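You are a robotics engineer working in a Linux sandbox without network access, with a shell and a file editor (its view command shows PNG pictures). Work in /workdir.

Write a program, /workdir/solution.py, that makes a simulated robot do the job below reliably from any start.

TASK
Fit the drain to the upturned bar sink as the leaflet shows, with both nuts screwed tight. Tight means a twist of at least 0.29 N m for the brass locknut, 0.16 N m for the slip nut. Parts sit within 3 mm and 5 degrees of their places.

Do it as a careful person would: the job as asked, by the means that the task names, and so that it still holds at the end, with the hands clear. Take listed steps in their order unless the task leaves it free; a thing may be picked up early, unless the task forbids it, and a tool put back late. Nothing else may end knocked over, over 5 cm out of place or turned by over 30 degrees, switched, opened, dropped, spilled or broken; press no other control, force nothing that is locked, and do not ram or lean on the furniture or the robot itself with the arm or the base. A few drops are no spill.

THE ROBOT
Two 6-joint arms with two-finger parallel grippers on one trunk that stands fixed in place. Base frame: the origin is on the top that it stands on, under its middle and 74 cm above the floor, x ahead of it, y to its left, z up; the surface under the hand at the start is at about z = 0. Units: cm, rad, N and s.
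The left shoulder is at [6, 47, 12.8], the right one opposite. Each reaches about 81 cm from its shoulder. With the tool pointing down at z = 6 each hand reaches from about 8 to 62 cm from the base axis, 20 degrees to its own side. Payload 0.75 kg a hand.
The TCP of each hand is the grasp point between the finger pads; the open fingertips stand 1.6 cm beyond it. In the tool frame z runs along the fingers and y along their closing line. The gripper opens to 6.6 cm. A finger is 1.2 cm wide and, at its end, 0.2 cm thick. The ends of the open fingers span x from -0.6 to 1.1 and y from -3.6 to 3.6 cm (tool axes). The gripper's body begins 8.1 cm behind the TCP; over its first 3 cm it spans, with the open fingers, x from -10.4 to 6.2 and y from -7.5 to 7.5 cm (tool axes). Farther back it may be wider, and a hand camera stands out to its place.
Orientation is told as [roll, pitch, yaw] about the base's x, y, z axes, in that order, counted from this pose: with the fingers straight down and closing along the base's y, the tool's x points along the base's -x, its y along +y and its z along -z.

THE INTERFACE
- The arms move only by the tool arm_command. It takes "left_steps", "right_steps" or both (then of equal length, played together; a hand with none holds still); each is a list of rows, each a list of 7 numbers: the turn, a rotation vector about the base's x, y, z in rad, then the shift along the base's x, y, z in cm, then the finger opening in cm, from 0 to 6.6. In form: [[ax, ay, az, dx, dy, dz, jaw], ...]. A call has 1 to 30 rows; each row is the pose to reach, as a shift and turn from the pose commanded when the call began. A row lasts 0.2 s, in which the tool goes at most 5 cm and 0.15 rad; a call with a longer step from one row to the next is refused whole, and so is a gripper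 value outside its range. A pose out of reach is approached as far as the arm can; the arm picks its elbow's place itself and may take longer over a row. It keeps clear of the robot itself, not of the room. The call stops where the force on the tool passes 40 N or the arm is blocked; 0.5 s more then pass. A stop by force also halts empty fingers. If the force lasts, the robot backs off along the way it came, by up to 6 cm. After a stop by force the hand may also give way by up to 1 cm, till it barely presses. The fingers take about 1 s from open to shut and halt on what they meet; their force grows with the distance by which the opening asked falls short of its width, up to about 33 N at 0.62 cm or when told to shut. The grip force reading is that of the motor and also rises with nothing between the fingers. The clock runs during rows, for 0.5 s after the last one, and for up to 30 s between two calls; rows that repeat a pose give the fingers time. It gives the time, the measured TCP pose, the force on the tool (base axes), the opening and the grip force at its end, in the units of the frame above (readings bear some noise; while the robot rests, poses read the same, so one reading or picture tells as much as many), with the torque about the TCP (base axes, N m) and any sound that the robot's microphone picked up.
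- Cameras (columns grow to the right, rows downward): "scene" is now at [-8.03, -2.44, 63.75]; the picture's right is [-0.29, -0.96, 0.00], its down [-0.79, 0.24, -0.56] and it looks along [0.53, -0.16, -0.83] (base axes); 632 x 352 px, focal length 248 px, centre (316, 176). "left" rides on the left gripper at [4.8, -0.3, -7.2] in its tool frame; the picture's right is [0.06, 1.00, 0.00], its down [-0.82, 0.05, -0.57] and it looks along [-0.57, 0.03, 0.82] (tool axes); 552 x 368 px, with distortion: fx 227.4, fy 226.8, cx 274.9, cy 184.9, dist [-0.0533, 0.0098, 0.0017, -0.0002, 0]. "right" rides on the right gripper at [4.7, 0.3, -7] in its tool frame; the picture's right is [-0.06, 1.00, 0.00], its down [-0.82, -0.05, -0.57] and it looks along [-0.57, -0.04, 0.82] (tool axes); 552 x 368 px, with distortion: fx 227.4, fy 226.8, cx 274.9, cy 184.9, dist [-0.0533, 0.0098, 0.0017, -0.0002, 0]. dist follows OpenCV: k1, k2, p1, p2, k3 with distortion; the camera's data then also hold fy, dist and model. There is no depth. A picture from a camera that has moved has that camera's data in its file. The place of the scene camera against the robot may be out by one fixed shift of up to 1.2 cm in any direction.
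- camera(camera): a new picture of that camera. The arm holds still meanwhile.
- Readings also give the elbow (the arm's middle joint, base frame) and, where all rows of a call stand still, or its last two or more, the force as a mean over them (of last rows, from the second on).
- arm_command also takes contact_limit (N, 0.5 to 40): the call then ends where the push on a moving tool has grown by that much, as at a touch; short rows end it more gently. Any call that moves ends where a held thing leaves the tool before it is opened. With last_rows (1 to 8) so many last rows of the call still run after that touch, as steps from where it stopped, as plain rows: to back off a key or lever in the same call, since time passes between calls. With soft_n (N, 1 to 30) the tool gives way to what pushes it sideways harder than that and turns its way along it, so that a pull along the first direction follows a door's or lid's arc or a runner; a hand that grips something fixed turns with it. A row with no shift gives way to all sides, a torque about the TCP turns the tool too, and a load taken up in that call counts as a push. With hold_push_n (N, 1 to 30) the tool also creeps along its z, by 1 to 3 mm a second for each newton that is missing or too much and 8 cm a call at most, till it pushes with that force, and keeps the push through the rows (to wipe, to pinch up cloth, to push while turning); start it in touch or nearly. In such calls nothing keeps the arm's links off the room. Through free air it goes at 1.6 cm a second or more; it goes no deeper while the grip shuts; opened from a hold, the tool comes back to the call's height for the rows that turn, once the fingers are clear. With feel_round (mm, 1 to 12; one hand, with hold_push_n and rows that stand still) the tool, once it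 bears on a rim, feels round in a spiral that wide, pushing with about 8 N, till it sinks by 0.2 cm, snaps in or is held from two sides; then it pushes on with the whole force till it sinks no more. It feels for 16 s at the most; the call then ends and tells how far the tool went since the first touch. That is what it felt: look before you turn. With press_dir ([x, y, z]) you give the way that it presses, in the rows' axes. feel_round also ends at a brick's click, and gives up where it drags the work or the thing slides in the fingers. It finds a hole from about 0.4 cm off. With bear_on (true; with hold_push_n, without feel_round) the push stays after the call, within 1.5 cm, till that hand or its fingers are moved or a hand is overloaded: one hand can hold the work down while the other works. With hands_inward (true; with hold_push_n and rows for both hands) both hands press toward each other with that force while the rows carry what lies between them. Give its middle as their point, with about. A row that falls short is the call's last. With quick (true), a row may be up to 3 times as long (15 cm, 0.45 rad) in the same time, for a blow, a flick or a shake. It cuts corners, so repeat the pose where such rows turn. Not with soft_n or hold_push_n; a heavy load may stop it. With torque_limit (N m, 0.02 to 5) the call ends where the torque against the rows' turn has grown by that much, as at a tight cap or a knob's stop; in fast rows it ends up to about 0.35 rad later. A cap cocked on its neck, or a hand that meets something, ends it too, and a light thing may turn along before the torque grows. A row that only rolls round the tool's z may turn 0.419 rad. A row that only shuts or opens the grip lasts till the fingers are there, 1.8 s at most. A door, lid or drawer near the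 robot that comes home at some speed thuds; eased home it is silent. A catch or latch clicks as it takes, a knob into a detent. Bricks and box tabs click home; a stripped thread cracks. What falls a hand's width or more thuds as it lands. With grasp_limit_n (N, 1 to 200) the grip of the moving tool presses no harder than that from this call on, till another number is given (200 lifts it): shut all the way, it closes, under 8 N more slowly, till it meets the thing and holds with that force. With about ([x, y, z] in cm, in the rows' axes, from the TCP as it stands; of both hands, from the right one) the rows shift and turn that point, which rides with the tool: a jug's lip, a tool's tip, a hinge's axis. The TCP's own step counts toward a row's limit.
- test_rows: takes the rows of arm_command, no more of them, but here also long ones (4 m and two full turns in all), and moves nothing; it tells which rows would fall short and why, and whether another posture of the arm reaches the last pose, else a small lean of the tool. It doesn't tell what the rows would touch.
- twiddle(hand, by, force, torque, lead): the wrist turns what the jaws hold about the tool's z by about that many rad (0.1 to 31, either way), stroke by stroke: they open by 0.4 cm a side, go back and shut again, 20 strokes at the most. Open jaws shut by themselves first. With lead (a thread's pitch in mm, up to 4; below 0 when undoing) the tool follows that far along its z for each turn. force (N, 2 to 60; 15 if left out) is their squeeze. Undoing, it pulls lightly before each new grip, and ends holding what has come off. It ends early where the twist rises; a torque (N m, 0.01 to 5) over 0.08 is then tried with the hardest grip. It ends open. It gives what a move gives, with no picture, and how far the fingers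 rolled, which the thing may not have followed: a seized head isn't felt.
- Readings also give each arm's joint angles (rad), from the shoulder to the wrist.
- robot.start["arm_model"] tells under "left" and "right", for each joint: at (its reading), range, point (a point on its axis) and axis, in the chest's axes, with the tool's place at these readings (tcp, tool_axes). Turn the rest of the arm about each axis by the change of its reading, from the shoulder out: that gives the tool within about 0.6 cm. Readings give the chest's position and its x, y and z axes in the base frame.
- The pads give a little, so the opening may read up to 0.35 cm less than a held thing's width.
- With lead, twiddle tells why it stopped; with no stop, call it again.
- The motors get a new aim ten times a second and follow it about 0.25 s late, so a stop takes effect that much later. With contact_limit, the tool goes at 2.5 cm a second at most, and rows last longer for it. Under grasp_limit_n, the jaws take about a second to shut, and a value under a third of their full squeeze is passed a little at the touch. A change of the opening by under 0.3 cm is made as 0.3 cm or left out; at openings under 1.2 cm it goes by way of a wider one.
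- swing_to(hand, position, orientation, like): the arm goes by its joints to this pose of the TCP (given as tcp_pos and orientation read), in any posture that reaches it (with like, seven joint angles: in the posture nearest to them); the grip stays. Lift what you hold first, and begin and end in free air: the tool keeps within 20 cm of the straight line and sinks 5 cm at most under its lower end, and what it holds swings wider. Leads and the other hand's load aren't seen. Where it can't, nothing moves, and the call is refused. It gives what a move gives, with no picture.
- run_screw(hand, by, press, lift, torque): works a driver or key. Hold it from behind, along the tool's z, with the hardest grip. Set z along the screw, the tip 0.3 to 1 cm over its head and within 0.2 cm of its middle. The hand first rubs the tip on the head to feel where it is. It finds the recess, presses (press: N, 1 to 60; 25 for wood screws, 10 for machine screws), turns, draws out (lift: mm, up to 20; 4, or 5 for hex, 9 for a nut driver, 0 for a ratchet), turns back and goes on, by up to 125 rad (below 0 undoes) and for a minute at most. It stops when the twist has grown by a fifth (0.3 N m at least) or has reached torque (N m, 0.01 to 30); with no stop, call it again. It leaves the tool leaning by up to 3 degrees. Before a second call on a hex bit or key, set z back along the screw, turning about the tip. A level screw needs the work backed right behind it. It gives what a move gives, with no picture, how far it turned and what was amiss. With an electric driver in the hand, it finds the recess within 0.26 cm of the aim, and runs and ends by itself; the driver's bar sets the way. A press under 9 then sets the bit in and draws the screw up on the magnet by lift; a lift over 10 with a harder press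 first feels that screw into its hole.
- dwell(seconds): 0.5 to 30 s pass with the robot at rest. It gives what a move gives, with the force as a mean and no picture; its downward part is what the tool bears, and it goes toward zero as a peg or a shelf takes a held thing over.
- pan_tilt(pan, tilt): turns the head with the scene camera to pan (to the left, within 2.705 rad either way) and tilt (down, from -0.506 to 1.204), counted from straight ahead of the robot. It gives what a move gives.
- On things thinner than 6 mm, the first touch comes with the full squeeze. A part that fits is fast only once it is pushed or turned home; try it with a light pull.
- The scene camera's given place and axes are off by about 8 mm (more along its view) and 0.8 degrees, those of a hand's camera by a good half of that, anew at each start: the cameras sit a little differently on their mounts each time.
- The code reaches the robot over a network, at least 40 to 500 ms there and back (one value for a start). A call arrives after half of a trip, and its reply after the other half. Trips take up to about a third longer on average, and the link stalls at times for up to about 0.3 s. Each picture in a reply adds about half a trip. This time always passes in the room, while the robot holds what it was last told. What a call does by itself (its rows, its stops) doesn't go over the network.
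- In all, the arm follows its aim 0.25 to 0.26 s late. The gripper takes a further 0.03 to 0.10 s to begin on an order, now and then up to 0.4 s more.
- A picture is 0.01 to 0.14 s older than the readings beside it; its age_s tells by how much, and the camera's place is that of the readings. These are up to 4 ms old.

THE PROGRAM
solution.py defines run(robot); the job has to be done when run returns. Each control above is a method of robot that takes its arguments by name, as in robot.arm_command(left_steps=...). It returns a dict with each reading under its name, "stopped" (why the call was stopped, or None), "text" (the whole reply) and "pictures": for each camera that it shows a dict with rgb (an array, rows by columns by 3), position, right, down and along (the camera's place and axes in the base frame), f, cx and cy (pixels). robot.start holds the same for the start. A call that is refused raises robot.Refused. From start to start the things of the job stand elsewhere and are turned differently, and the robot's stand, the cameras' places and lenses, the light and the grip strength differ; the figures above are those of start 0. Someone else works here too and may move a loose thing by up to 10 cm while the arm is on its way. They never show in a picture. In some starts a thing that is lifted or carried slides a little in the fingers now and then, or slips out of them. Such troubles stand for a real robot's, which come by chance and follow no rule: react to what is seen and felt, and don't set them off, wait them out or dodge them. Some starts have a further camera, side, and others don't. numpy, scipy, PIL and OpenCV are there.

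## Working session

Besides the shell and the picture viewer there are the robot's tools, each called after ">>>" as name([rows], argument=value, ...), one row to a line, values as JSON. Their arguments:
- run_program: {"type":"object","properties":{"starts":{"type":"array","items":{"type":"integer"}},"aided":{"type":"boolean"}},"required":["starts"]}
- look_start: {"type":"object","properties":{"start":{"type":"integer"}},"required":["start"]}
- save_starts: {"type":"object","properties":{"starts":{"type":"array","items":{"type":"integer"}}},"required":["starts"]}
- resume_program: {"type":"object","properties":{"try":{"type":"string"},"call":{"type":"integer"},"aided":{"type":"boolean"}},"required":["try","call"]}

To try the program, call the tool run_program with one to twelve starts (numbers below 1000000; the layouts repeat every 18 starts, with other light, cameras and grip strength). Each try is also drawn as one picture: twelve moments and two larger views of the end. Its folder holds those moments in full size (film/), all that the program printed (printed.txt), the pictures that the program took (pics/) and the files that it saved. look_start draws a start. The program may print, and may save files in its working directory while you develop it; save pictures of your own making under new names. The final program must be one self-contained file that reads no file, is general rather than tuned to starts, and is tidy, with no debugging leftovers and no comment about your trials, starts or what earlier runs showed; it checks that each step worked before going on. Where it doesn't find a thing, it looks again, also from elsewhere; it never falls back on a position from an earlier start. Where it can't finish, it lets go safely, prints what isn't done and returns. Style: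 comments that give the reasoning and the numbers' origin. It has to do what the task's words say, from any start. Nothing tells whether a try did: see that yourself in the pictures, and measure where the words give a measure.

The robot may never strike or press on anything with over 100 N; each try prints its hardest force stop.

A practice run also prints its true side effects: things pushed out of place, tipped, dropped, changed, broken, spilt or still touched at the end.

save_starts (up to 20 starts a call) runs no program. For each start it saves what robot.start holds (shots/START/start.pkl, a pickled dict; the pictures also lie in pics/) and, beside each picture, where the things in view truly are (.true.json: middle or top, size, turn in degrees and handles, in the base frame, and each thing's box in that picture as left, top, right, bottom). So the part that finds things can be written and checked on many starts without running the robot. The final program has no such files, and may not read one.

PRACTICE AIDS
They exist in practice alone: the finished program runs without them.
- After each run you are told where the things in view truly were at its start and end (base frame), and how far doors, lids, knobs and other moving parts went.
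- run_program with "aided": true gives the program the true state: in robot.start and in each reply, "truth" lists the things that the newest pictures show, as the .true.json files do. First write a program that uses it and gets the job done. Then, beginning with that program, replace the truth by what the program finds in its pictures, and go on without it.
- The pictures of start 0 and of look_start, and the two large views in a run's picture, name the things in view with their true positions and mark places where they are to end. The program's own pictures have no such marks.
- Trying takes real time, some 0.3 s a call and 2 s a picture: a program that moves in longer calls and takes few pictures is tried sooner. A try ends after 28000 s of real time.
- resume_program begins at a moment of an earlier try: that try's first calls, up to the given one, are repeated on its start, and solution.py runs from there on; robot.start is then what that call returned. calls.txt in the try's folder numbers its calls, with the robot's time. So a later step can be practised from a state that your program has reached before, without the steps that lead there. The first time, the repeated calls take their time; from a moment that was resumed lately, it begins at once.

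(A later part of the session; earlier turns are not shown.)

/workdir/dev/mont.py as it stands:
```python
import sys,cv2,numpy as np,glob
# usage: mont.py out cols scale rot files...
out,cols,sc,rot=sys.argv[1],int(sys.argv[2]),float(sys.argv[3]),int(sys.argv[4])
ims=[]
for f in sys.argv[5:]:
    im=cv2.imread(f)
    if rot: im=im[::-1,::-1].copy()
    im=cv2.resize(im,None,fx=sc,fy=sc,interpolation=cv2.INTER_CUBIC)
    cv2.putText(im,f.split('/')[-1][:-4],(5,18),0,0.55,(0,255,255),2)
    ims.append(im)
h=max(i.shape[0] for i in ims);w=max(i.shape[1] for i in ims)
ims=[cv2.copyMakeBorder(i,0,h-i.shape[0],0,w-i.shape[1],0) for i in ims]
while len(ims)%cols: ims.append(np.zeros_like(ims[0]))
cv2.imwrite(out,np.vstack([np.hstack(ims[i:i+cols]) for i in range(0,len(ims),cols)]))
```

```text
  [c379 1359s] down 0.1 [0.04  0.042 0.124] [ 1.7 -3.1  1. ]
  [c380 1361s] held not seen
  [c380 1361s] let go? [0.052 0.035 0.122] 0.007
      truth c381 slip nut [22.5, 5.0, 20.8] 0
      truth c383 flanged tailpiece [-3.7, 22.6, 2.0] 91
      truth c383 slip nut [-36.1, 32.2, -40.5] 96
      truth c384 flanged tailpiece [-3.8, 24.5, 2.0] 91
      truth c384 slip nut [-39.4, 33.6, -59.8] 53
  [c384 1376s] seat: not seen
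      truth c385 flanged tailpiece [-4.2, 35.2, 2.0] 91
      truth c385 slip nut [-53.8, 78.0, -71.3] 90
  [c386 1382s] seat: not seen
  [c388 1389s] seat: not seen
  [c388 1389s] TROUBLE the slip nut does not sit in its place
  [c388 1389s] CHECKPOINT trouble

start 50: the program ran to its end; ended at 1054 s after 501 calls; force stops 2, the hardest at 51 N; side effects: none; picture: runs/017_start50/film.png
truly, at the start (base frame, cm): rubber gasket middle [22.0, 27.5, 1.8], turned -90.0 degrees; friction ring middle [37.0, 27.5, 1.7], turned -90.0 degrees; pressure cup middle [45.9, -23.2, 2.6], turned 176.0 degrees; sealing washer middle [1.6, -23.5, 0.8], turned -14.0 degrees; flanged tailpiece middle [32.0, -42.4, 4.0], turned 81.0 degrees; brass locknut middle [23.7, -24.7, 0.6], turned 92.0 degrees; slip nut middle [26.2, 46.9, 0.8], turned -48.0 degrees; drain leaflet middle [54.9, 33.7, 13.3], turned -88.0 degrees
truly, at the end (base frame, cm): rubber gasket middle [27.5, 0.0, 11.4], turned 137.0 degrees; friction ring middle [27.6, 0.0, 11.7], turned 44.0 degrees; pressure cup middle [27.4, 0.1, 14.4], turned -158.0 degrees; flanged tailpiece middle [27.5, 0.0, 24.2], turned 145.0 degrees; brass locknut middle [27.5, 0.0, 17.5], turned 26.0 degrees; slip nut middle [27.5, 0.0, 20.1], turned 145.0 degrees; drain leaflet middle [54.9, 33.7, 13.3], turned -88.0 degrees
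.02 -0.01] [ 2.2 -5.3  1.5] [ 0.094 -0.062  0.121] 6.6
  [c460 1871s] nut [-0.017 -0.024 -0.28 ] 0.011 0.921
  [c462 1881s] turn 1.5 lag 0.008 [-0.02 -0.06  0.1 ] [-1.   1.2 -0.4] [-0.109 -0.023  0.045] 5.27
  [c464 1887s] turn -1.5 lag -0.011 [-0.08  0.01 -0.08] [-0.4 -0.3  0.1] [0.011 0.008 0.199] 6.56
  [c465 1888s] nut [-0.01  -0.044 -0.396] 0.01 0.869
  [c467 1897s] turn 1.5 lag 0.012 [-0.17 -0.05  0.09] [-1.3  2.  -0.6] [-0.087 -0.102 -0.001] 5.51
  [c469 1901s] turn -1.5 lag -0.012 [ 0.06  0.02 -0.03] [ 3.  -4.3  2.1] [ 0.011 -0.072  0.018] 6.6
  [c470 1902s] nut [-0.024  0.038 -0.472] 0.006 0.885
  [c472 1913s] turn 1.5 lag 0.009 [-0.03 -0.15  0.08] [ 0.1  0.  -0.2] [-0.059 -0.082 -0.027] 5.54
  [c474 1920s] turn -1.5 lag -0.012 [-0.04 -0.01 -0.03] [-1.   1.6 -2.2] [-0.01   0.008 -0.001] 6.6
  [c475 1922s] nut [-0.007 -0.014 -0.58 ] 0.004 0.878
  [c477 1930s] turn 1.5 lag 0.015 [-0.02 -0.09  0.08] [ 0.6 -3.4 -0.5] [-0.02  -0.082 -0.066] 5.44
  [c479 1936s] turn -1.5 lag -0.006 [-0.03  0.05 -0.05] [-0.3  2.6 -2. ] [-0.042  0.058  0.195] 6.6
  [c480 1938s] nut [-0.025 -0.006 -0.705] 0.007 0.891
  [c482 1943s] turn -1.35 lag 0.009 [0.4  0.17 0.07] [ 2.  -5.1  1.4] [-0.013 -0.032  0.08 ] 5.2
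  [c483 1946s] turn -1.2 lag 0.01 [0.11 0.01 0.06] [ 1.3 -4.4  1.6] [-0.003 -0.042  0.073] 5.2
  [c484 1949s] turn -1.05 lag 0.008 [0.09 0.04 0.08] [ 1.3 -3.5  1.8] [ 0.008 -0.042  0.074] 5.2
  [c485 1952s] turn -0.9 lag 0.003 [ 0.16 -0.04  0.07] [ 1.  -3.6  0.9] [ 0.007 -0.052  0.063] 5.2
  [c486 1955s] turn -0.75 lag 0.005 [ 0.25 -0.02  0.08] [ 1.8 -5.   1.1] [ 0.018 -0.062  0.063] 5.2
  [c487 1959s] turn -0.6 lag 0.013 [ 0.36 -0.06  0.14] [ 2.3 -6.1  2.9] [ 0.017 -0.072  0.051] 5.2
  [c488 1962s] turn -0.45 lag 0.013 [ 0.45 -0.21  0.26] [ 1.2 -5.3  1.5] [ 0.018 -0.072  0.052] 5.2
  [c489 1965s] turn -0.4 lag 0.01 [ 0.41 -0.24  0.3 ] [ 0.1 -5.2  1.4] [ 0.028 -0.082  0.05 ] 5.2
  [c490 1967s] turn -0.35 lag 0.013 [ 0.35 -0.27  0.32] [ 0.1 -4.1  1.8] [ 0.027 -0.082  0.039] 5.2
  [c491 1970s] turn -0.3 lag 0.015 [ 0.35 -0.3   0.35] [ 0.8 -5.2  0.7] [ 0.018 -0.082  0.039] 5.2
  [c492 1972s] turn -0.25 lag 0.016 [ 0.38 -0.34  0.38] [ 1.8 -5.3  1.1] [ 0.017 -0.062  0.06 ] 5.2
  [c493 1975s] turn -0.2 lag 0.019 [ 0.31 -0.29  0.33] [ 1.1 -4.2  1.1] [ 0.007 -0.062  0.06 ] 5.17
  [c495 1979s] turn 0 lag 0.008 [-0.01 -0.03  0.02] [ 0.5 -0.4 -0.1] [-0.043 -0.052  0.049] 6.6
  [c500 1992s] seat slip nut [-0.002 -0.014 -0.024] 0.014 0.802
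  [c500 1992s] CHECKPOINT 7s
ALL DONE

start 51: the program ran to its end; ended at 726 s after 456 calls; force stops 0; side effects: none; picture: runs/017_start51/film.png
truly, at the start (base frame, cm): rubber gasket middle [27.0, 32.5, 1.8], turned -90.0 degrees; friction ring middle [42.0, 32.5, 1.7], turned -90.0 degrees; pressure cup middle [50.7, -20.1, 2.6], turned -32.0 degrees; sealing washer middle [54.1, -31.9, 0.8], turned -22.0 degrees; flanged tailpiece middle [29.8, -17.6, 4.0], turned 155.0 degrees; brass locknut middle [33.5, -33.1, 0.6], turned 175.0 degrees; slip nut middle [32.3, 50.1, 0.8], turned -117.0 degrees; drain leaflet middle [59.3, 21.2, 13.3], turned -91.0 degrees
truly, at the end (base frame, cm): rubber gasket middle [32.5, 4.9, 11.4], turned -132.0 degrees; friction ring middle [32.6, 5.1, 11.7], turned 45.0 degrees; pressure cup middle [32.5, 5.0, 14.4], turned 7.0 degrees; flanged tailpiece middle [32.5, 5.0, 24.3], turned 147.0 degrees; brass locknut middle [32.5, 5.0, 17.5], turned -176.0 degrees; slip nut middle [32.5, 5.0, 20.1], turned 116.0 degrees; drain leaflet middle [59.3, 21.2, 13.3], turned -91.0 degrees
] turn -1.5 lag -0.014 [-0.02 -0.06 -0.04] [ 0.5 -0.6 -0.6] [ 0.002 -0.175 -0.162] 6.6
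  [c412 1359s] nut [-0.008  0.026 -0.153] 0.001 0.842
  [c414 1368s] turn 1.5 lag 0.014 [0.1  0.12 0.08] [ 1.7 -2.  -0.7] [ 0.162  0.064 -0.26 ] 5.26
  [c416 1373s] turn -1.5 lag -0.012 [ 0.04 -0.02  0.01] [ 2.5 -3.   1.5] [ 0.122 -0.164  0.081] 6.56
  [c417 1374s] nut [ 0.057 -0.082 -0.295] 0.009 0.827
  [c419 1381s] turn 1.5 lag 0.015 [0.04 0.1  0.06] [ 2.4 -2.5  2. ] [ 0.142 -0.045 -0.014] 5.52
  [c421 1387s] turn -1.5 lag -0.011 [ 0.02  0.07 -0.06] [ 2.2 -5.1  1.4] [ 0.011 -0.178 -0.209] 6.6
  [c422 1388s] nut [ 0.043 -0.035 -0.442] 0.005 0.81
  [c424 1397s] turn 1.5 lag 0.017 [-0.01  0.05  0.08] [ 0.7 -0.8 -1.1] [ 0.181 -0.029 -0.368] 5.54
  [c426 1402s] turn -1.5 lag -0.013 [-0.04 -0.01 -0.04] [ 2.2 -3.3  0.9] [ 0.07  -0.18  -0.251] 6.6
  [c427 1403s] nut [ 0.038 -0.02  -0.459] 0.008 0.825
  [c429 1411s] turn 1.5 lag 0.011 [-0.04  0.05  0.07] [ 2.9 -5.4 -0.8] [ 0.291 -0.019 -0.352] 5.26
  [c431 1417s] turn -1.5 lag -0.006 [ 0.07  0.   -0.04] [ 2.5 -4.9  1.5] [ 0.03  -0.14  -0.305] 6.56
  [c432 1418s] nut [ 0.022 -0.035 -0.562] 0.005 0.919
  [c434 1426s] turn 1.5 lag 0.018 [0.   0.07 0.07] [ 0.1  0.1 -3. ] [ 0.11  -0.021 -0.318] 5.24
  [c436 1430s] turn -1.5 lag -0.017 [ 0.03  0.   -0.02] [ 2.5 -2.5  1. ] [ 0.05  -0.06  -0.093] 6.6
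  [c437 1432s] nut [ 0.056 -0.105 -0.658] 0.006 0.833
  [c439 1438s] turn -0.557 lag 0.01 [0.01 0.05 0.06] [ 1.4 -2.8  0.4] [-0.05  -0.08  -0.099] 5.43
  [c441 1443s] turn -0.407 lag 0.012 [-0.27  0.    0.19] [-2.5  1.3 -2.1] [-0.04  -0.06  -0.101] 5.39
  [c442 1445s] turn -0.257 lag 0.017 [-0.03  0.12  0.25] [ 1.6 -1.1  1.7] [-0.04  -0.05  -0.111] 5.39
  [c443 1447s] turn -0.207 lag 0.015 [-0.16  0.06  0.35] [ 1.5 -0.5 -0.1] [-0.03  -0.04  -0.111] 5.39
  [c444 1449s] turn -0.157 lag 0.018 [-0.18  0.03  0.31] [-1.9  2.3  0.5] [-0.03  -0.04  -0.111] 5.39
  [c445 1451s] turn -0.107 lag 0.019 [0.03 0.12 0.36] [ 0.5 -1.3  0.5] [-0.02  -0.03  -0.111] 5.39
  [c446 1453s] turn -0.057 lag 0.017 [-0.16 -0.01  0.32] [-2.2  2.1 -1.8] [-0.02  -0.03  -0.111] 5.39
  [c447 1455s] turn -0.007 lag 0.031 [-0.09  0.17  0.7 ] [-1.8  0.1 -0.1] [-0.02   0.    -0.112] 5.39
  [c448 1457s] turn -0.003 lag 0.028 [-0.02  0.05  0.75] [-1.9  0.6 -0.6] [-0.01   0.001 -0.102] 5.41
  [c450 1460s] turn 0 lag 0.01 [0.03 0.01 0.03] [-0.7  0.5 -0.9] [ 0.    -0.019 -0.02 ] 6.6
  [c455 1472s] seat slip nut [-0.002  0.018  0.023] 0.01 0.8
  [c455 1472s] CHECKPOINT 7s
ALL DONE
```

```bash
cd /workdir; grep -E "MISHAP|STOPPED|TROUBLE|held not|seat: not|hunt" runs/017_*/printed.txt | grep -v start47 | cut -c1-210 | sed 's/runs.017_//; s/.printed.txt//'; grep gather runs/017_start47/printed.txt
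```

```text
start37:  [c131 624s] MISHAP the fingers did not get down to the pressure cup
start38:  [c275 1300s] TROUBLE no hand can take the sealing washer where it lies
start40:  [c331 1215s] MISHAP the sealing washer would not slide on
start41:  [c139 653s] STOPPED arm_command stopped in row 6 (right hand): the held thing left the tool; the commanded pose is now the measured one t: 277.7 | left_tcp_pos: [31.29, 42.55, 34.
start41:  [c140 655s] MISHAP the pressure cup slipped out of the fingers
start41:  [c145 670s] hunt [(0.6, array([ 46.396, -42.131,   0.116])), (0.03, array([48.828,  5.076,  1.363])), (0.01, array([ 70.021, -64.147,   0.641]))]
start43:  [c358 1326s] seat: not seen
start43:  [c360 1332s] seat: not seen
start43:  [c362 1339s] TROUBLE the slip nut does not sit in its place
start45:  [c344 1351s] STOPPED arm_command stopped in row 6 (left hand): the held thing left the tool; the commanded pose is now the measured one t: 653.7 | left_tcp_pos: [23.04, 42.42, 6.4
start45:  [c345 1353s] MISHAP the slip nut slipped out of the fingers
start45:  [c350 1366s] hunt [(0.7, array([21.582, 41.732, -0.755]))]
start48:  [c299 1064s] MISHAP the sealing washer is not where it was
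start48:  [c301 1071s] hunt [(0.46, array([ 22.853, -36.079,  -0.031]))]
start49:  [c380 1361s] held not seen
start49:  [c384 1376s] seat: not seen
start49:  [c386 1382s] seat: not seen
start49:  [c388 1389s] seat: not seen
start49:  [c388 1389s] TROUBLE the slip nut does not sit in its place
start50:  [c95 586s] MISHAP the rubber gasket would not slide on
start50:  [c120 732s] STOPPED arm_command stopped in row 8 (left hand): the force on the tool passed its limit at 51 N (the readings are from after the stop); the commanded pose is now the 
start50:  [c121 735s] STOPPED arm_command stopped in row 3 (left hand): the force on the tool passed its limit at 40 N (the readings are from after the stop); the commanded pose is now the 
start50:  [c353 1560s] MISHAP the tailpiece is not where it was
start50:  [c355 1569s] hunt [(0.0, array([ 39.871, -67.594,  -1.289])), (-0.01, array([ 65.948, -40.329,   1.391])), (-0.01, array([ 72.407, -28.878,  -1.322]))]
start50:  [c357 1573s] hunt [(0.03, array([ 23.715, -66.733,   0.002]))]
start50:  [c359 1579s] hunt [(0.01, array([ 67.245, -41.414,  -0.254])), (-0.0, array([ 68.249, -42.698,  -0.919]))]
start50:  [c361 1587s] hunt [(0.01, array([ 72.993, -18.817,  -1.665])), (-0.0, array([ 67.834, -15.087,  -0.636]))]
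start50:  [c363 1592s] hunt []
start50:  [c365 1596s] hunt [(0.0, array([  1.333, -67.934,  -1.456]))]
start50:  [c368 1610s] hunt [(0.47, array([ 31.702, -41.296,   0.613])), (-0.0, array([70.235, -2.778,  0.65 ]))]
start51:  [c142 580s] STOPPED arm_command stopped in row 8 (right hand): the held thing left the tool; the commanded pose is now the measured one t: 243.8 | left_tcp_pos: [30.47, 43.32, 33.
start51:  [c142 580s] MISHAP the right arm was stopped on its way (stopped in row 8 (right hand): the held thing left the tool; the commanded pose is now the measured one)
start51:  [c147 593s] hunt [(0.64, array([ 50.177, -22.522,  -0.299])), (0.11, array([ 1.852, -1.787,  1.546]))]
  [c48 142s] gather strainer [0.29, 0.1, 0.12, 0.14, 0.16, 0.16, 0.23, 0.23]
  [c48 146s] gather rubber gasket [0.2, 0.37, 0.38, 0.43, 0.45, 0.45, 0.46, 0.53, 0.71]
  [c48 149s] gather friction ring [0.13, 0.3, 0.36, 0.5, 0.63, 0.63, 0.82, 0.83, 0.85]
  [c48 156s] gather pressure cup [0.38, 0.44, 0.52, 0.53, 0.54]
  [c48 161s] gather locknut [0.43, 0.58, 0.67]
  [c48 165s] gather sealing washer [0.56, 0.56, 0.61, 0.65]
  [c48 175s] gather tailpiece [0.08, 0.08, 0.09, 0.12, 0.14, 0.15]
  [c48 187s] gather slip nut [0.68, 0.68, 0.72, 0.73]
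```

```bash
cd /workdir; sed -n '/c12[0-9] /,/c14[0-9] /p' runs/017_start37/printed.txt | head -8 | cut -c1-200; echo; sed -n '/CHECKPOINT 4s/,/CHECKPOINT 5/p' runs/017_start40/printed.txt | cut -c1-200; echo; sed -n '/CHECKPOINT 0/,/CHECKPOINT 1/p' runs/017_start50/printed.txt | cut -c1-170; echo;  sed -n '/CHECKPOINT 2/,/c147/p' runs/017_start51/printed.txt | cut -c1-170; sed -n '/CHECKPOINT 5/,/c372/p' runs/017_start50/printed.txt | grep -v hunt| cut -c1-170;
```

```text
  [c120 593s] seat friction ring [0.035 0.094 0.076] 0.021 0.91
  [c120 593s] CHECKPOINT 2
  [c120 593s] plan pressure cup [ 40.962 -19.559  -0.009] right 0.134 0.2 1.047
  [c130 621s] miss [-0.224 -0.217 -0.135]
Going at it again: the fingers did not get down to the pressure cup.
  [c131 624s] MISHAP the fingers did not get down to the pressure cup
  [c131 625s] plan pressure cup [ 40.942 -19.541  -0.006] right 0.134 0.2 1.047
  [c134 634s] aim right [-2.298  0.993 -1.024  1.644 -1.019  1.656] [ 4.699  8.594 -7.362  1.464  2.981  3.569] [ 1.649  2.554 -5.843  0.26   4.415 -0.047]

  [c294 1110s] CHECKPOINT 4s
  [c294 1111s] plan sealing washer [ 21.399 -28.421   0.015] right 0.345 0.3 1.571
  [c302 1139s] grip sealing washer [ 0.07   0.048 -0.069] [-0.029  0.092 -0.112] 4.05 7.0
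      truth c303 sealing washer [21.3, -30.1, 5.1] 0
  [c304 1145s] held [ 0.104  0.007 -0.16  -0.    -0.011] 0.986
      truth c305 sealing washer [23.5, 6.6, 23.6] 0
  [c306 1159s] held [ 0.013  0.     0.011 -0.003  0.001] 0.944
  [c306 1159s] axis [27.186  5.141 20.01 ] [27.184  5.132 19.968] True
      truth c307 sealing washer [27.4, 5.2, 22.4] 0
      truth c308 sealing washer [27.6, 5.1, 21.3] 1
  [c309 1168s] over [-0.019  0.007 -0.007]
  [c310 1170s] held [ 0.009 -0.001 -0.014 -0.     0.002] 0.935
  [c311 1172s] down 0.075 [-0.044 -0.023  0.088] [3.5 6.3 1.9]
  [c315 1181s] down -0.45 [ 0.091 -0.04   0.302] [ 0.2 -1.5  7.6]
  [c316 1183s] held [ 0.013 -0.    -0.016  0.001  0.007] 0.912
  [c316 1183s] let go? [ 0.093 -0.048  0.313] 0.002
  [c321 1193s] held [ 0.003  0.    -0.005  0.     0.002] 0.94
  [c321 1193s] let go? [ 0.093 -0.035  0.318] 0.004
  [c326 1203s] held [-0.001  0.001  0.001 -0.001 -0.001] 0.926
  [c326 1203s] let go? [ 0.099 -0.028  0.309] 0.009
      truth c331 sealing washer [26.8, 5.2, 21.0] 0
Going at it again: the sealing washer would not slide on.
  [c331 1215s] MISHAP the sealing washer would not slide on
      truth c332 sealing washer [23.5, 6.7, 23.6] 3
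  [c333 1223s] held [-0.016  0.002  0.044  0.    -0.05 ] 0.931
  [c333 1223s] axis [27.115  5.138 20.025] [27.184  5.13  19.971] True
      truth c334 sealing washer [27.5, 4.7, 22.5] 1
      truth c335 sealing washer [27.4, 5.0, 21.3] 1
  [c335 1231s] over [ 0.006 -0.03  -0.131]
  [c336 1232s] held [ 0.019 -0.002 -0.026  0.001  0.008] 0.922
  [c337 1235s] down 0.075 [-0.037  0.027 -0.047] [2.7 7.7 2.4]
      truth c340 sealing washer [27.5, 4.9, 20.5] 1
  [c341 1243s] down -0.45 [ 0.061 -0.002  0.168] [1.3 1.8 0. ]
  [c342 1245s] held [-0.    -0.    -0.004 -0.001  0.003] 0.908
  [c342 1245s] let go? [ 0.066 -0.003  0.172] 0.003
  [c346 1253s] seat sealing washer [0.005 0.048 0.012] 0.007 0.904
  [c346 1254s] CHECKPOINT 5

  [c65 372s] CHECKPOINT 0
  [c65 377s] plan rubber gasket [21.467 27.522  1.569] left 1.268 0.1 0.175
  [c74 414s] grip rubber gasket [-0.011 -0.03   0.039] [ 0.003  0.107 -0.125] 0.99 12.8
      truth c75 rubber gasket [21.7, 27.8, 5.7] 1
  [c76 427s] held [-0.1    0.057  0.063  0.04   0.007] 0.771
      truth c77 rubber gasket [27.9, 0.0, 21.9] 2
  [c78 464s] held [ 0.011  0.011  0.021  0.001 -0.001] 0.706
  [c78 464s] axis [27.     0.057 20.023] [27.083  0.027 19.962] True
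      truth c80 rubber gasket [27.4, -0.1, 21.0] 2
  [c81 486s] over [-0.006 -0.002 -0.021]
  [c82 494s] held [ 0.003 -0.004 -0.002 -0.001  0.001] 0.679
      truth c83 rubber gasket [27.3, 0.0, 20.2] 2
  [c83 507s] down -0.2 [-0.077 -0.054  0.037] [ 2.8 -5.7  3.4]
      truth c84 rubber gasket [27.3, 0.0, 19.4] 3
  [c84 510s] down -1.0 [-0.078 -0.023 -0.013] [ 1.8 -5.8  2.2]
  [c85 513s] down -1.8 [-0.049 -0.014  0.15 ] [ 1.  -5.6  1.2]
      truth c86 rubber gasket [27.4, -0.1, 17.7] 2
  [c86 517s] down -2.6 [-0.017 -0.043 -0.028] [ 1.1 -4.7  1.5]
      truth c87 rubber gasket [27.3, 0.1, 16.9] 3
  [c87 522s] down -3.4 [-0.027  0.058 -0.093] [ 1.7 -5.2  1.2]
  [c88 528s] held [-0.02  -0.133 -1.016  0.142 -0.108] 0.657
  [c88 528s] let go? [-0.126  0.12   0.923] 0.18
      truth c89 rubber gasket [27.4, 0.1, 16.3] 12
  [c91 549s] held [ 0.014 -0.062 -0.416  0.028 -0.09 ] 0.62
  [c91 549s] let go? [-0.054 -0.066  0.426] 0.093
      truth c92 rubber gasket [27.2, 0.1, 15.7] 16
  [c93 568s] held [ 0.006  0.13   1.222 -0.204  0.168] 0.683
  [c93 568s] let go? [-0.246  0.074 -1.058] 0.263
      truth c94 rubber gasket [27.5, -0.1, 16.6] 1
      truth c95 rubber gasket [27.5, 0.0, 22.3] 1
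Going at it again: the rubber gasket would not slide on.
  [c95 586s] MISHAP the rubber gasket would not slide on
  [c97 600s] held [-0.019 -0.096 -0.993  0.216 -0.094] 0.701
  [c97 600s] axis [27.039  0.057 20.   ] [27.081  0.035 19.964] True
      truth c98 rubber gasket [27.2, 0.2, 21.2] 14
      truth c99 rubber gasket [27.4, 0.2, 19.6] 15
  [c99 620s] over [ 0.005  0.009 -0.155]
  [c100 627s] held [-0.008  0.031  0.172 -0.027  0.005] 0.62
  [c107 655s] over [ 0.114 -0.076  0.228]
  [c108 662s] held [ 0.004 -0.009 -0.065  0.015 -0.003] 0.64
  [c110 675s] over [-0.027 -0.029 -0.078]
  [c111 681s] held [-0.003  0.02   0.132 -0.026  0.013] 0.61
      truth c112 rubber gasket [27.6, 0.1, 19.2] 12
  [c113 696s] down -0.2 [ 0.08  -0.016 -0.02 ] [ 2.4 -6.4  2.5]
  [c114 699s] down -1.0 [0.029 0.028 0.021] [ 2.4 -6.2  1.5]
      truth c115 rubber gasket [27.2, 0.1, 17.6] 12
  [c116 706s] down -1.8 [-0.048 -0.008 -0.034] [ 2.2 -4.2  0.6]
      truth c117 rubber gasket [27.4, 0.1, 16.8] 12
  [c117 709s] down -2.6 [-0.004 -0.082 -0.044] [ 2.1 -5.9  0.8]
  [c118 713s] down -3.4 [0.007 0.013 0.089] [ 2.  -5.7  1.1]
  [c119 720s] held [-0.087 -0.495 -1.231  0.301 -0.019] 0.561
  [c119 720s] let go? [-0.226  0.025  1.391] 0.305
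      truth c120 rubber gasket [26.9, 0.2, 16.3] 21
  [c120 732s] STOPPED arm_command stopped in row 8 (left hand): the force on the tool passed its limit at 51 N (the readings are from after the stop); the commanded pose 
  [c121 735s] STOPPED arm_command stopped in row 3 (left hand): the force on the tool passed its limit at 40 N (the readings are from after the stop); the commanded pose 
  [c122 738s] held [ 0.044  0.441  1.019 -0.251  0.024] 0.778
  [c122 738s] let go? [-0.491  0.067 -0.052] 0.208
      truth c123 rubber gasket [27.5, 0.2, 17.3] 9
      truth c125 rubber gasket [27.4, 0.3, 16.2] 11
  [c127 758s] held [ 0.006 -0.037 -0.215  0.004 -0.045] 0.697
  [c127 758s] let go? [0.021 0.081 0.235] 0.043
      truth c128 rubber gasket [27.5, 0.0, 11.4] 0
  [c131 775s] seat rubber gasket [ 0.06  -0.032 -0.036] 0.005 0.818
  [c131 776s] CHECKPOINT 1

  [c126 532s] CHECKPOINT 2
  [c126 532s] plan pressure cup [ 51.196 -20.37   -0.006] right 0.763 0.5 0.524
  [c139 567s] grip pressure cup [ 0.067 -0.042  0.013] [0.139 0.16  0.038] 5.61 18.7
      truth c140 pressure cup [48.7, -21.3, 6.3] 0
  [c141 573s] held [ 0.124  0.022 -0.083  0.002  0.003] 0.997
      truth c142 pressure cup [49.6, -22.3, 2.6] 0
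  [c142 580s] STOPPED arm_command stopped in row 8 (right hand): the held thing left the tool; the commanded pose is now the measured one t: 243.8 | left_tcp_pos: [30.47,
Going at it again: the right arm was stopped on its way (stopped in row 8 (right hand): the held thing left the tool; the commanded pose is now the measured one).
  [c142 580s] MISHAP the right arm was stopped on its way (stopped in row 8 (right hand): the held thing left the tool; the commanded pose is now the measured one)
  [c145 587s] aim right [  2.37  -13.736  -8.259  -4.863  -4.224   2.96 ] [ 3.628  9.801 -6.317  3.432 -0.636  2.393] [ 0.123  1.346 -2.395 -0.531  1.928 -2.047]
  [c147 593s] hunt [(0.64, array([ 50.177, -22.522,  -0.299])), (0.11, array([ 1.852, -1.787,  1.546]))]
  [c350 1548s] CHECKPOINT 5
  [c350 1548s] plan tailpiece [ 69.795 -66.448  -0.   ] right 1.171 0.5 -0.698
Going at it again: the tailpiece is not where it was.
  [c353 1560s] MISHAP the tailpiece is not where it was
  [c368 1611s] plan tailpiece [ 31.795 -42.227   0.   ] right 0.247 0.2 0.175
  [c380 1641s] grip tailpiece [ 0.01  -0.062 -0.032] [-0.03   0.06  -0.032] 3.71 12.6
      truth c381 flanged tailpiece [30.0, -42.6, 12.4] 1
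  [c382 1648s] held [-0.059  0.013 -0.025  0.005 -0.007] 0.785
      truth c383 flanged tailpiece [23.3, 1.7, 27.5] 0
  [c384 1662s] held [-0.015 -0.001  0.019 -0.001  0.002] 0.704
  [c384 1662s] axis [27.094  0.111 19.257] [27.076  0.088 19.279] True
      truth c385 flanged tailpiece [27.5, 0.3, 26.7] 0
      truth c386 flanged tailpiece [27.5, 0.2, 25.3] 0
  [c387 1675s] over [ 0.005  0.004 -0.003]
  [c388 1678s] held [ 0.007  0.002 -0.     0.     0.001] 0.733
  [c389 1683s] down 0.925 [ 0.038 -0.03  -0.029] [2.4 6.  2. ]
      truth c390 flanged tailpiece [27.5, 0.1, 24.3] 0
  [c390 1686s] down 0.3 [ 0.046  0.022 -0.024] [1.8 4.3 1.6]
  [c391 1688s] held [-0.002  0.003 -0.002  0.    -0.001] 0.77
  [c391 1688s] let go? [ 0.052  0.034 -0.022] 0.003
  [c395 1697s] seat tailpiece [-0.023  0.108  0.016] 0.004 0.893
  [c395 1697s] CHECKPOINT 6
  [c395 1697s] plan slip nut [25.546 46.949  0.002] left 0.623 0.4 1.396
  [c405 1718s] grip slip nut [ 0.075  0.005 -0.   ] [ 0.004  0.077 -0.004] 5.51 13.1
      truth c406 slip nut [25.7, 45.2, 5.2] 2
  [c407 1722s] held [ 0.121  0.021 -0.048  0.009 -0.004] 0.814
      truth c408 slip nut [35.5, 8.8, 33.5] 0
      truth c409 slip nut [32.6, 2.1, 30.6] 0
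  [c410 1736s] held [ 0.019  0.002 -0.012  0.     0.002] 0.867
  [c410 1736s] axis [27.124  0.105 20.281] [27.101  0.123 20.255] True
      truth c411 slip nut [27.5, 0.1, 30.9] 0
      truth c412 slip nut [27.9, 0.2, 29.8] 1
  [c414 1746s] over [0.004 0.051 0.097]
  [c415 1748s] held [-0.01   0.002  0.013 -0.002 -0.002] 0.837
      truth c416 slip nut [27.6, 0.0, 28.8] 0
  [c416 1751s] down 8.055 [ 0.009 -0.114 -0.004] [ 1.1 -5.2  2.7]
  [c417 1752s] down 7.259 [-0.051  0.01   0.083] [ 3.1 -4.8  1.4]
      truth c418 slip nut [27.6, 0.1, 27.2] 0
  [c418 1755s] down 6.464 [ 0.061  0.063 -0.057] [ 1.8 -5.4  2.8]
      truth c419 slip nut [27.7, 0.1, 26.4] 0
  [c420 1762s] down 5.668 [-0.045 -0.043  0.01 ] [ 2.2 -4.6  2.1]
      truth c421 slip nut [27.3, 0.0, 25.7] 0
  [c424 1775s] down 4.873 [ 0.101 -0.037  0.11 ] [-0.3  2.7 -1.8]
      truth c425 slip nut [27.5, 0.0, 24.7] 0
  [c425 1779s] down 4.077 [ 0.008 -0.061 -0.157] [ 1.1 -3.8  1.3]
  [c426 1781s] down 3.282 [-0.09  -0.02   0.067] [ 1.1 -4.8  3.1]
      truth c427 slip nut [27.5, 0.1, 23.3] 0
  [c427 1784s] down 2.486 [-0.056 -0.036 -0.005] [ 1.7 -4.3  1.5]
  [c429 1790s] down 1.691 [0.07  0.089 0.178] [-2.1  4.  -2.1]
      truth c430 slip nut [27.6, 0.1, 21.7] 0
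  [c430 1792s] down 0.895 [ 0.023 -0.005  0.044] [-0.9  1.   1.1]
      truth c431 slip nut [27.5, 0.0, 20.8] 0
  [c431 1795s] down 0.1 [-0.048 -0.07  -0.122] [-0.6  0.5  5.9]
  [c432 1797s] held [-0.002 -0.002  0.029  0.001  0.009] 0.832
  [c432 1797s] let go? [-0.054 -0.074 -0.149] 0.012
  [c436 1807s] seat slip nut [-0.     0.022  0.024] 0.015 0.838
  [c436 1807s] CHECKPOINT 7
  [c436 1807s] screw left 0.0 0.414
  [c442 1824s] in [ 0.072  0.015 -0.017]
  [c446 1830s] in [ 0.026 -0.071 -0.043]
  [c448 1833s] in [ 0.031 -0.051  0.066]
  [c449 1836s] turn -1.5 lag -0.01 [ 0.   -0.04 -0.05] [ 1.1 -3.3  0.5] [ 0.059 -0.121 -0.335] 6.6
  [c450 1838s] nut [-0.028 -0.008 -0.079] 0.008 0.851
  [c452 1848s] turn 1.5 lag 0.014 [-0.16 -0.22  0.03] [ 0.3 -3.6 -0.3] [-0.092 -0.151 -0.234] 5.41
  [c454 1853s] turn -1.5 lag -0.011 [0.07 0.   0.01] [ 2.1 -4.7  1.9] [ 0.027 -0.121 -0.019] 6.6
  [c455 1855s] nut [-0.023 -0.022 -0.171] 0.008 0.922
  [c457 1864s] turn 1.5 lag 0.012 [-0.1  -0.08  0.09] [-0.9  2.1 -0.6] [-0.006 -0.082 -0.027] 5.24
  [c459 1870s] turn -1.5 lag -0.011 [ 0.03  0.02 -0.01] [ 2.2 -5.3  1.5] [ 0.094 -0.062  0.121] 6.6
  [c460 1871s] nut [-0.017 -0.024 -0.28 ] 0.011 0.921
  [c462 1881s] turn 1.5 lag 0.008 [-0.02 -0.06  0.1 ] [-1.   1.2 -0.4] [-0.109 -0.023  0.045] 5.27
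  [c464 1887s] turn -1.5 lag -0.011 [-0.08  0.01 -0.08] [-0.4 -0.3  0.1] [0.011 0.008 0.199] 6.56
  [c465 1888s] nut [-0.01  -0.044 -0.396] 0.01 0.869
  [c467 1897s] turn 1.5 lag 0.012 [-0.17 -0.05  0.09] [-1.3  2.  -0.6] [-0.087 -0.102 -0.001] 5.51
  [c469 1901s] turn -1.5 lag -0.012 [ 0.06  0.02 -0.03] [ 3.  -4.3  2.1] [ 0.011 -0.072  0.018] 6.6
  [c470 1902s] nut [-0.024  0.038 -0.472] 0.006 0.885
  [c472 1913s] turn 1.5 lag 0.009 [-0.03 -0.15  0.08] [ 0.1  0.  -0.2] [-0.059 -0.082 -0.027] 5.54
  [c474 1920s] turn -1.5 lag -0.012 [-0.04 -0.01 -0.03] [-1.   1.6 -2.2] [-0.01   0.008 -0.001] 6.6
  [c475 1922s] nut [-0.007 -0.014 -0.58 ] 0.004 0.878
  [c477 1930s] turn 1.5 lag 0.015 [-0.02 -0.09  0.08] [ 0.6 -3.4 -0.5] [-0.02  -0.082 -0.066] 5.44
  [c479 1936s] turn -1.5 lag -0.006 [-0.03  0.05 -0.05] [-0.3  2.6 -2. ] [-0.042  0.058  0.195] 6.6
  [c480 1938s] nut [-0.025 -0.006 -0.705] 0.007 0.891
  [c482 1943s] turn -1.35 lag 0.009 [0.4  0.17 0.07] [ 2.  -5.1  1.4] [-0.013 -0.032  0.08 ] 5.2
  [c483 1946s] turn -1.2 lag 0.01 [0.11 0.01 0.06] [ 1.3 -4.4  1.6] [-0.003 -0.042  0.073] 5.2
  [c484 1949s] turn -1.05 lag 0.008 [0.09 0.04 0.08] [ 1.3 -3.5  1.8] [ 0.008 -0.042  0.074] 5.2
  [c485 1952s] turn -0.9 lag 0.003 [ 0.16 -0.04  0.07] [ 1.  -3.6  0.9] [ 0.007 -0.052  0.063] 5.2
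  [c486 1955s] turn -0.75 lag 0.005 [ 0.25 -0.02  0.08] [ 1.8 -5.   1.1] [ 0.018 -0.062  0.063] 5.2
  [c487 1959s] turn -0.6 lag 0.013 [ 0.36 -0.06  0.14] [ 2.3 -6.1  2.9] [ 0.017 -0.072  0.051] 5.2
  [c488 1962s] turn -0.45 lag 0.013 [ 0.45 -0.21  0.26] [ 1.2 -5.3  1.5] [ 0.018 -0.072  0.052] 5.2
  [c489 1965s] turn -0.4 lag 0.01 [ 0.41 -0.24  0.3 ] [ 0.1 -5.2  1.4] [ 0.028 -0.082  0.05 ] 5.2
  [c490 1967s] turn -0.35 lag 0.013 [ 0.35 -0.27  0.32] [ 0.1 -4.1  1.8] [ 0.027 -0.082  0.039] 5.2
  [c491 1970s] turn -0.3 lag 0.015 [ 0.35 -0.3   0.35] [ 0.8 -5.2  0.7] [ 0.018 -0.082  0.039] 5.2
  [c492 1972s] turn -0.25 lag 0.016 [ 0.38 -0.34  0.38] [ 1.8 -5.3  1.1] [ 0.017 -0.062  0.06 ] 5.2
  [c493 1975s] turn -0.2 lag 0.019 [ 0.31 -0.29  0.33] [ 1.1 -4.2  1.1] [ 0.007 -0.062  0.06 ] 5.17
  [c495 1979s] turn 0 lag 0.008 [-0.01 -0.03  0.02] [ 0.5 -0.4 -0.1] [-0.043 -0.052  0.049] 6.6
  [c500 1992s] seat slip nut [-0.002 -0.014 -0.024] 0.014 0.802
  [c500 1992s] CHECKPOINT 7s
ALL DONE
```

```bash
cd /workdir; R=runs/017_start50; python3 dev/mont.py tmp/m.png 3 0.55 0 $R/dbg_076.jpg $R/dbg_082.jpg $R/dbg_088.jpg $R/dbg_097.jpg $R/dbg_119.jpg runs/017_start43/dbg_348.jpg
```

```text
(no output)
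```

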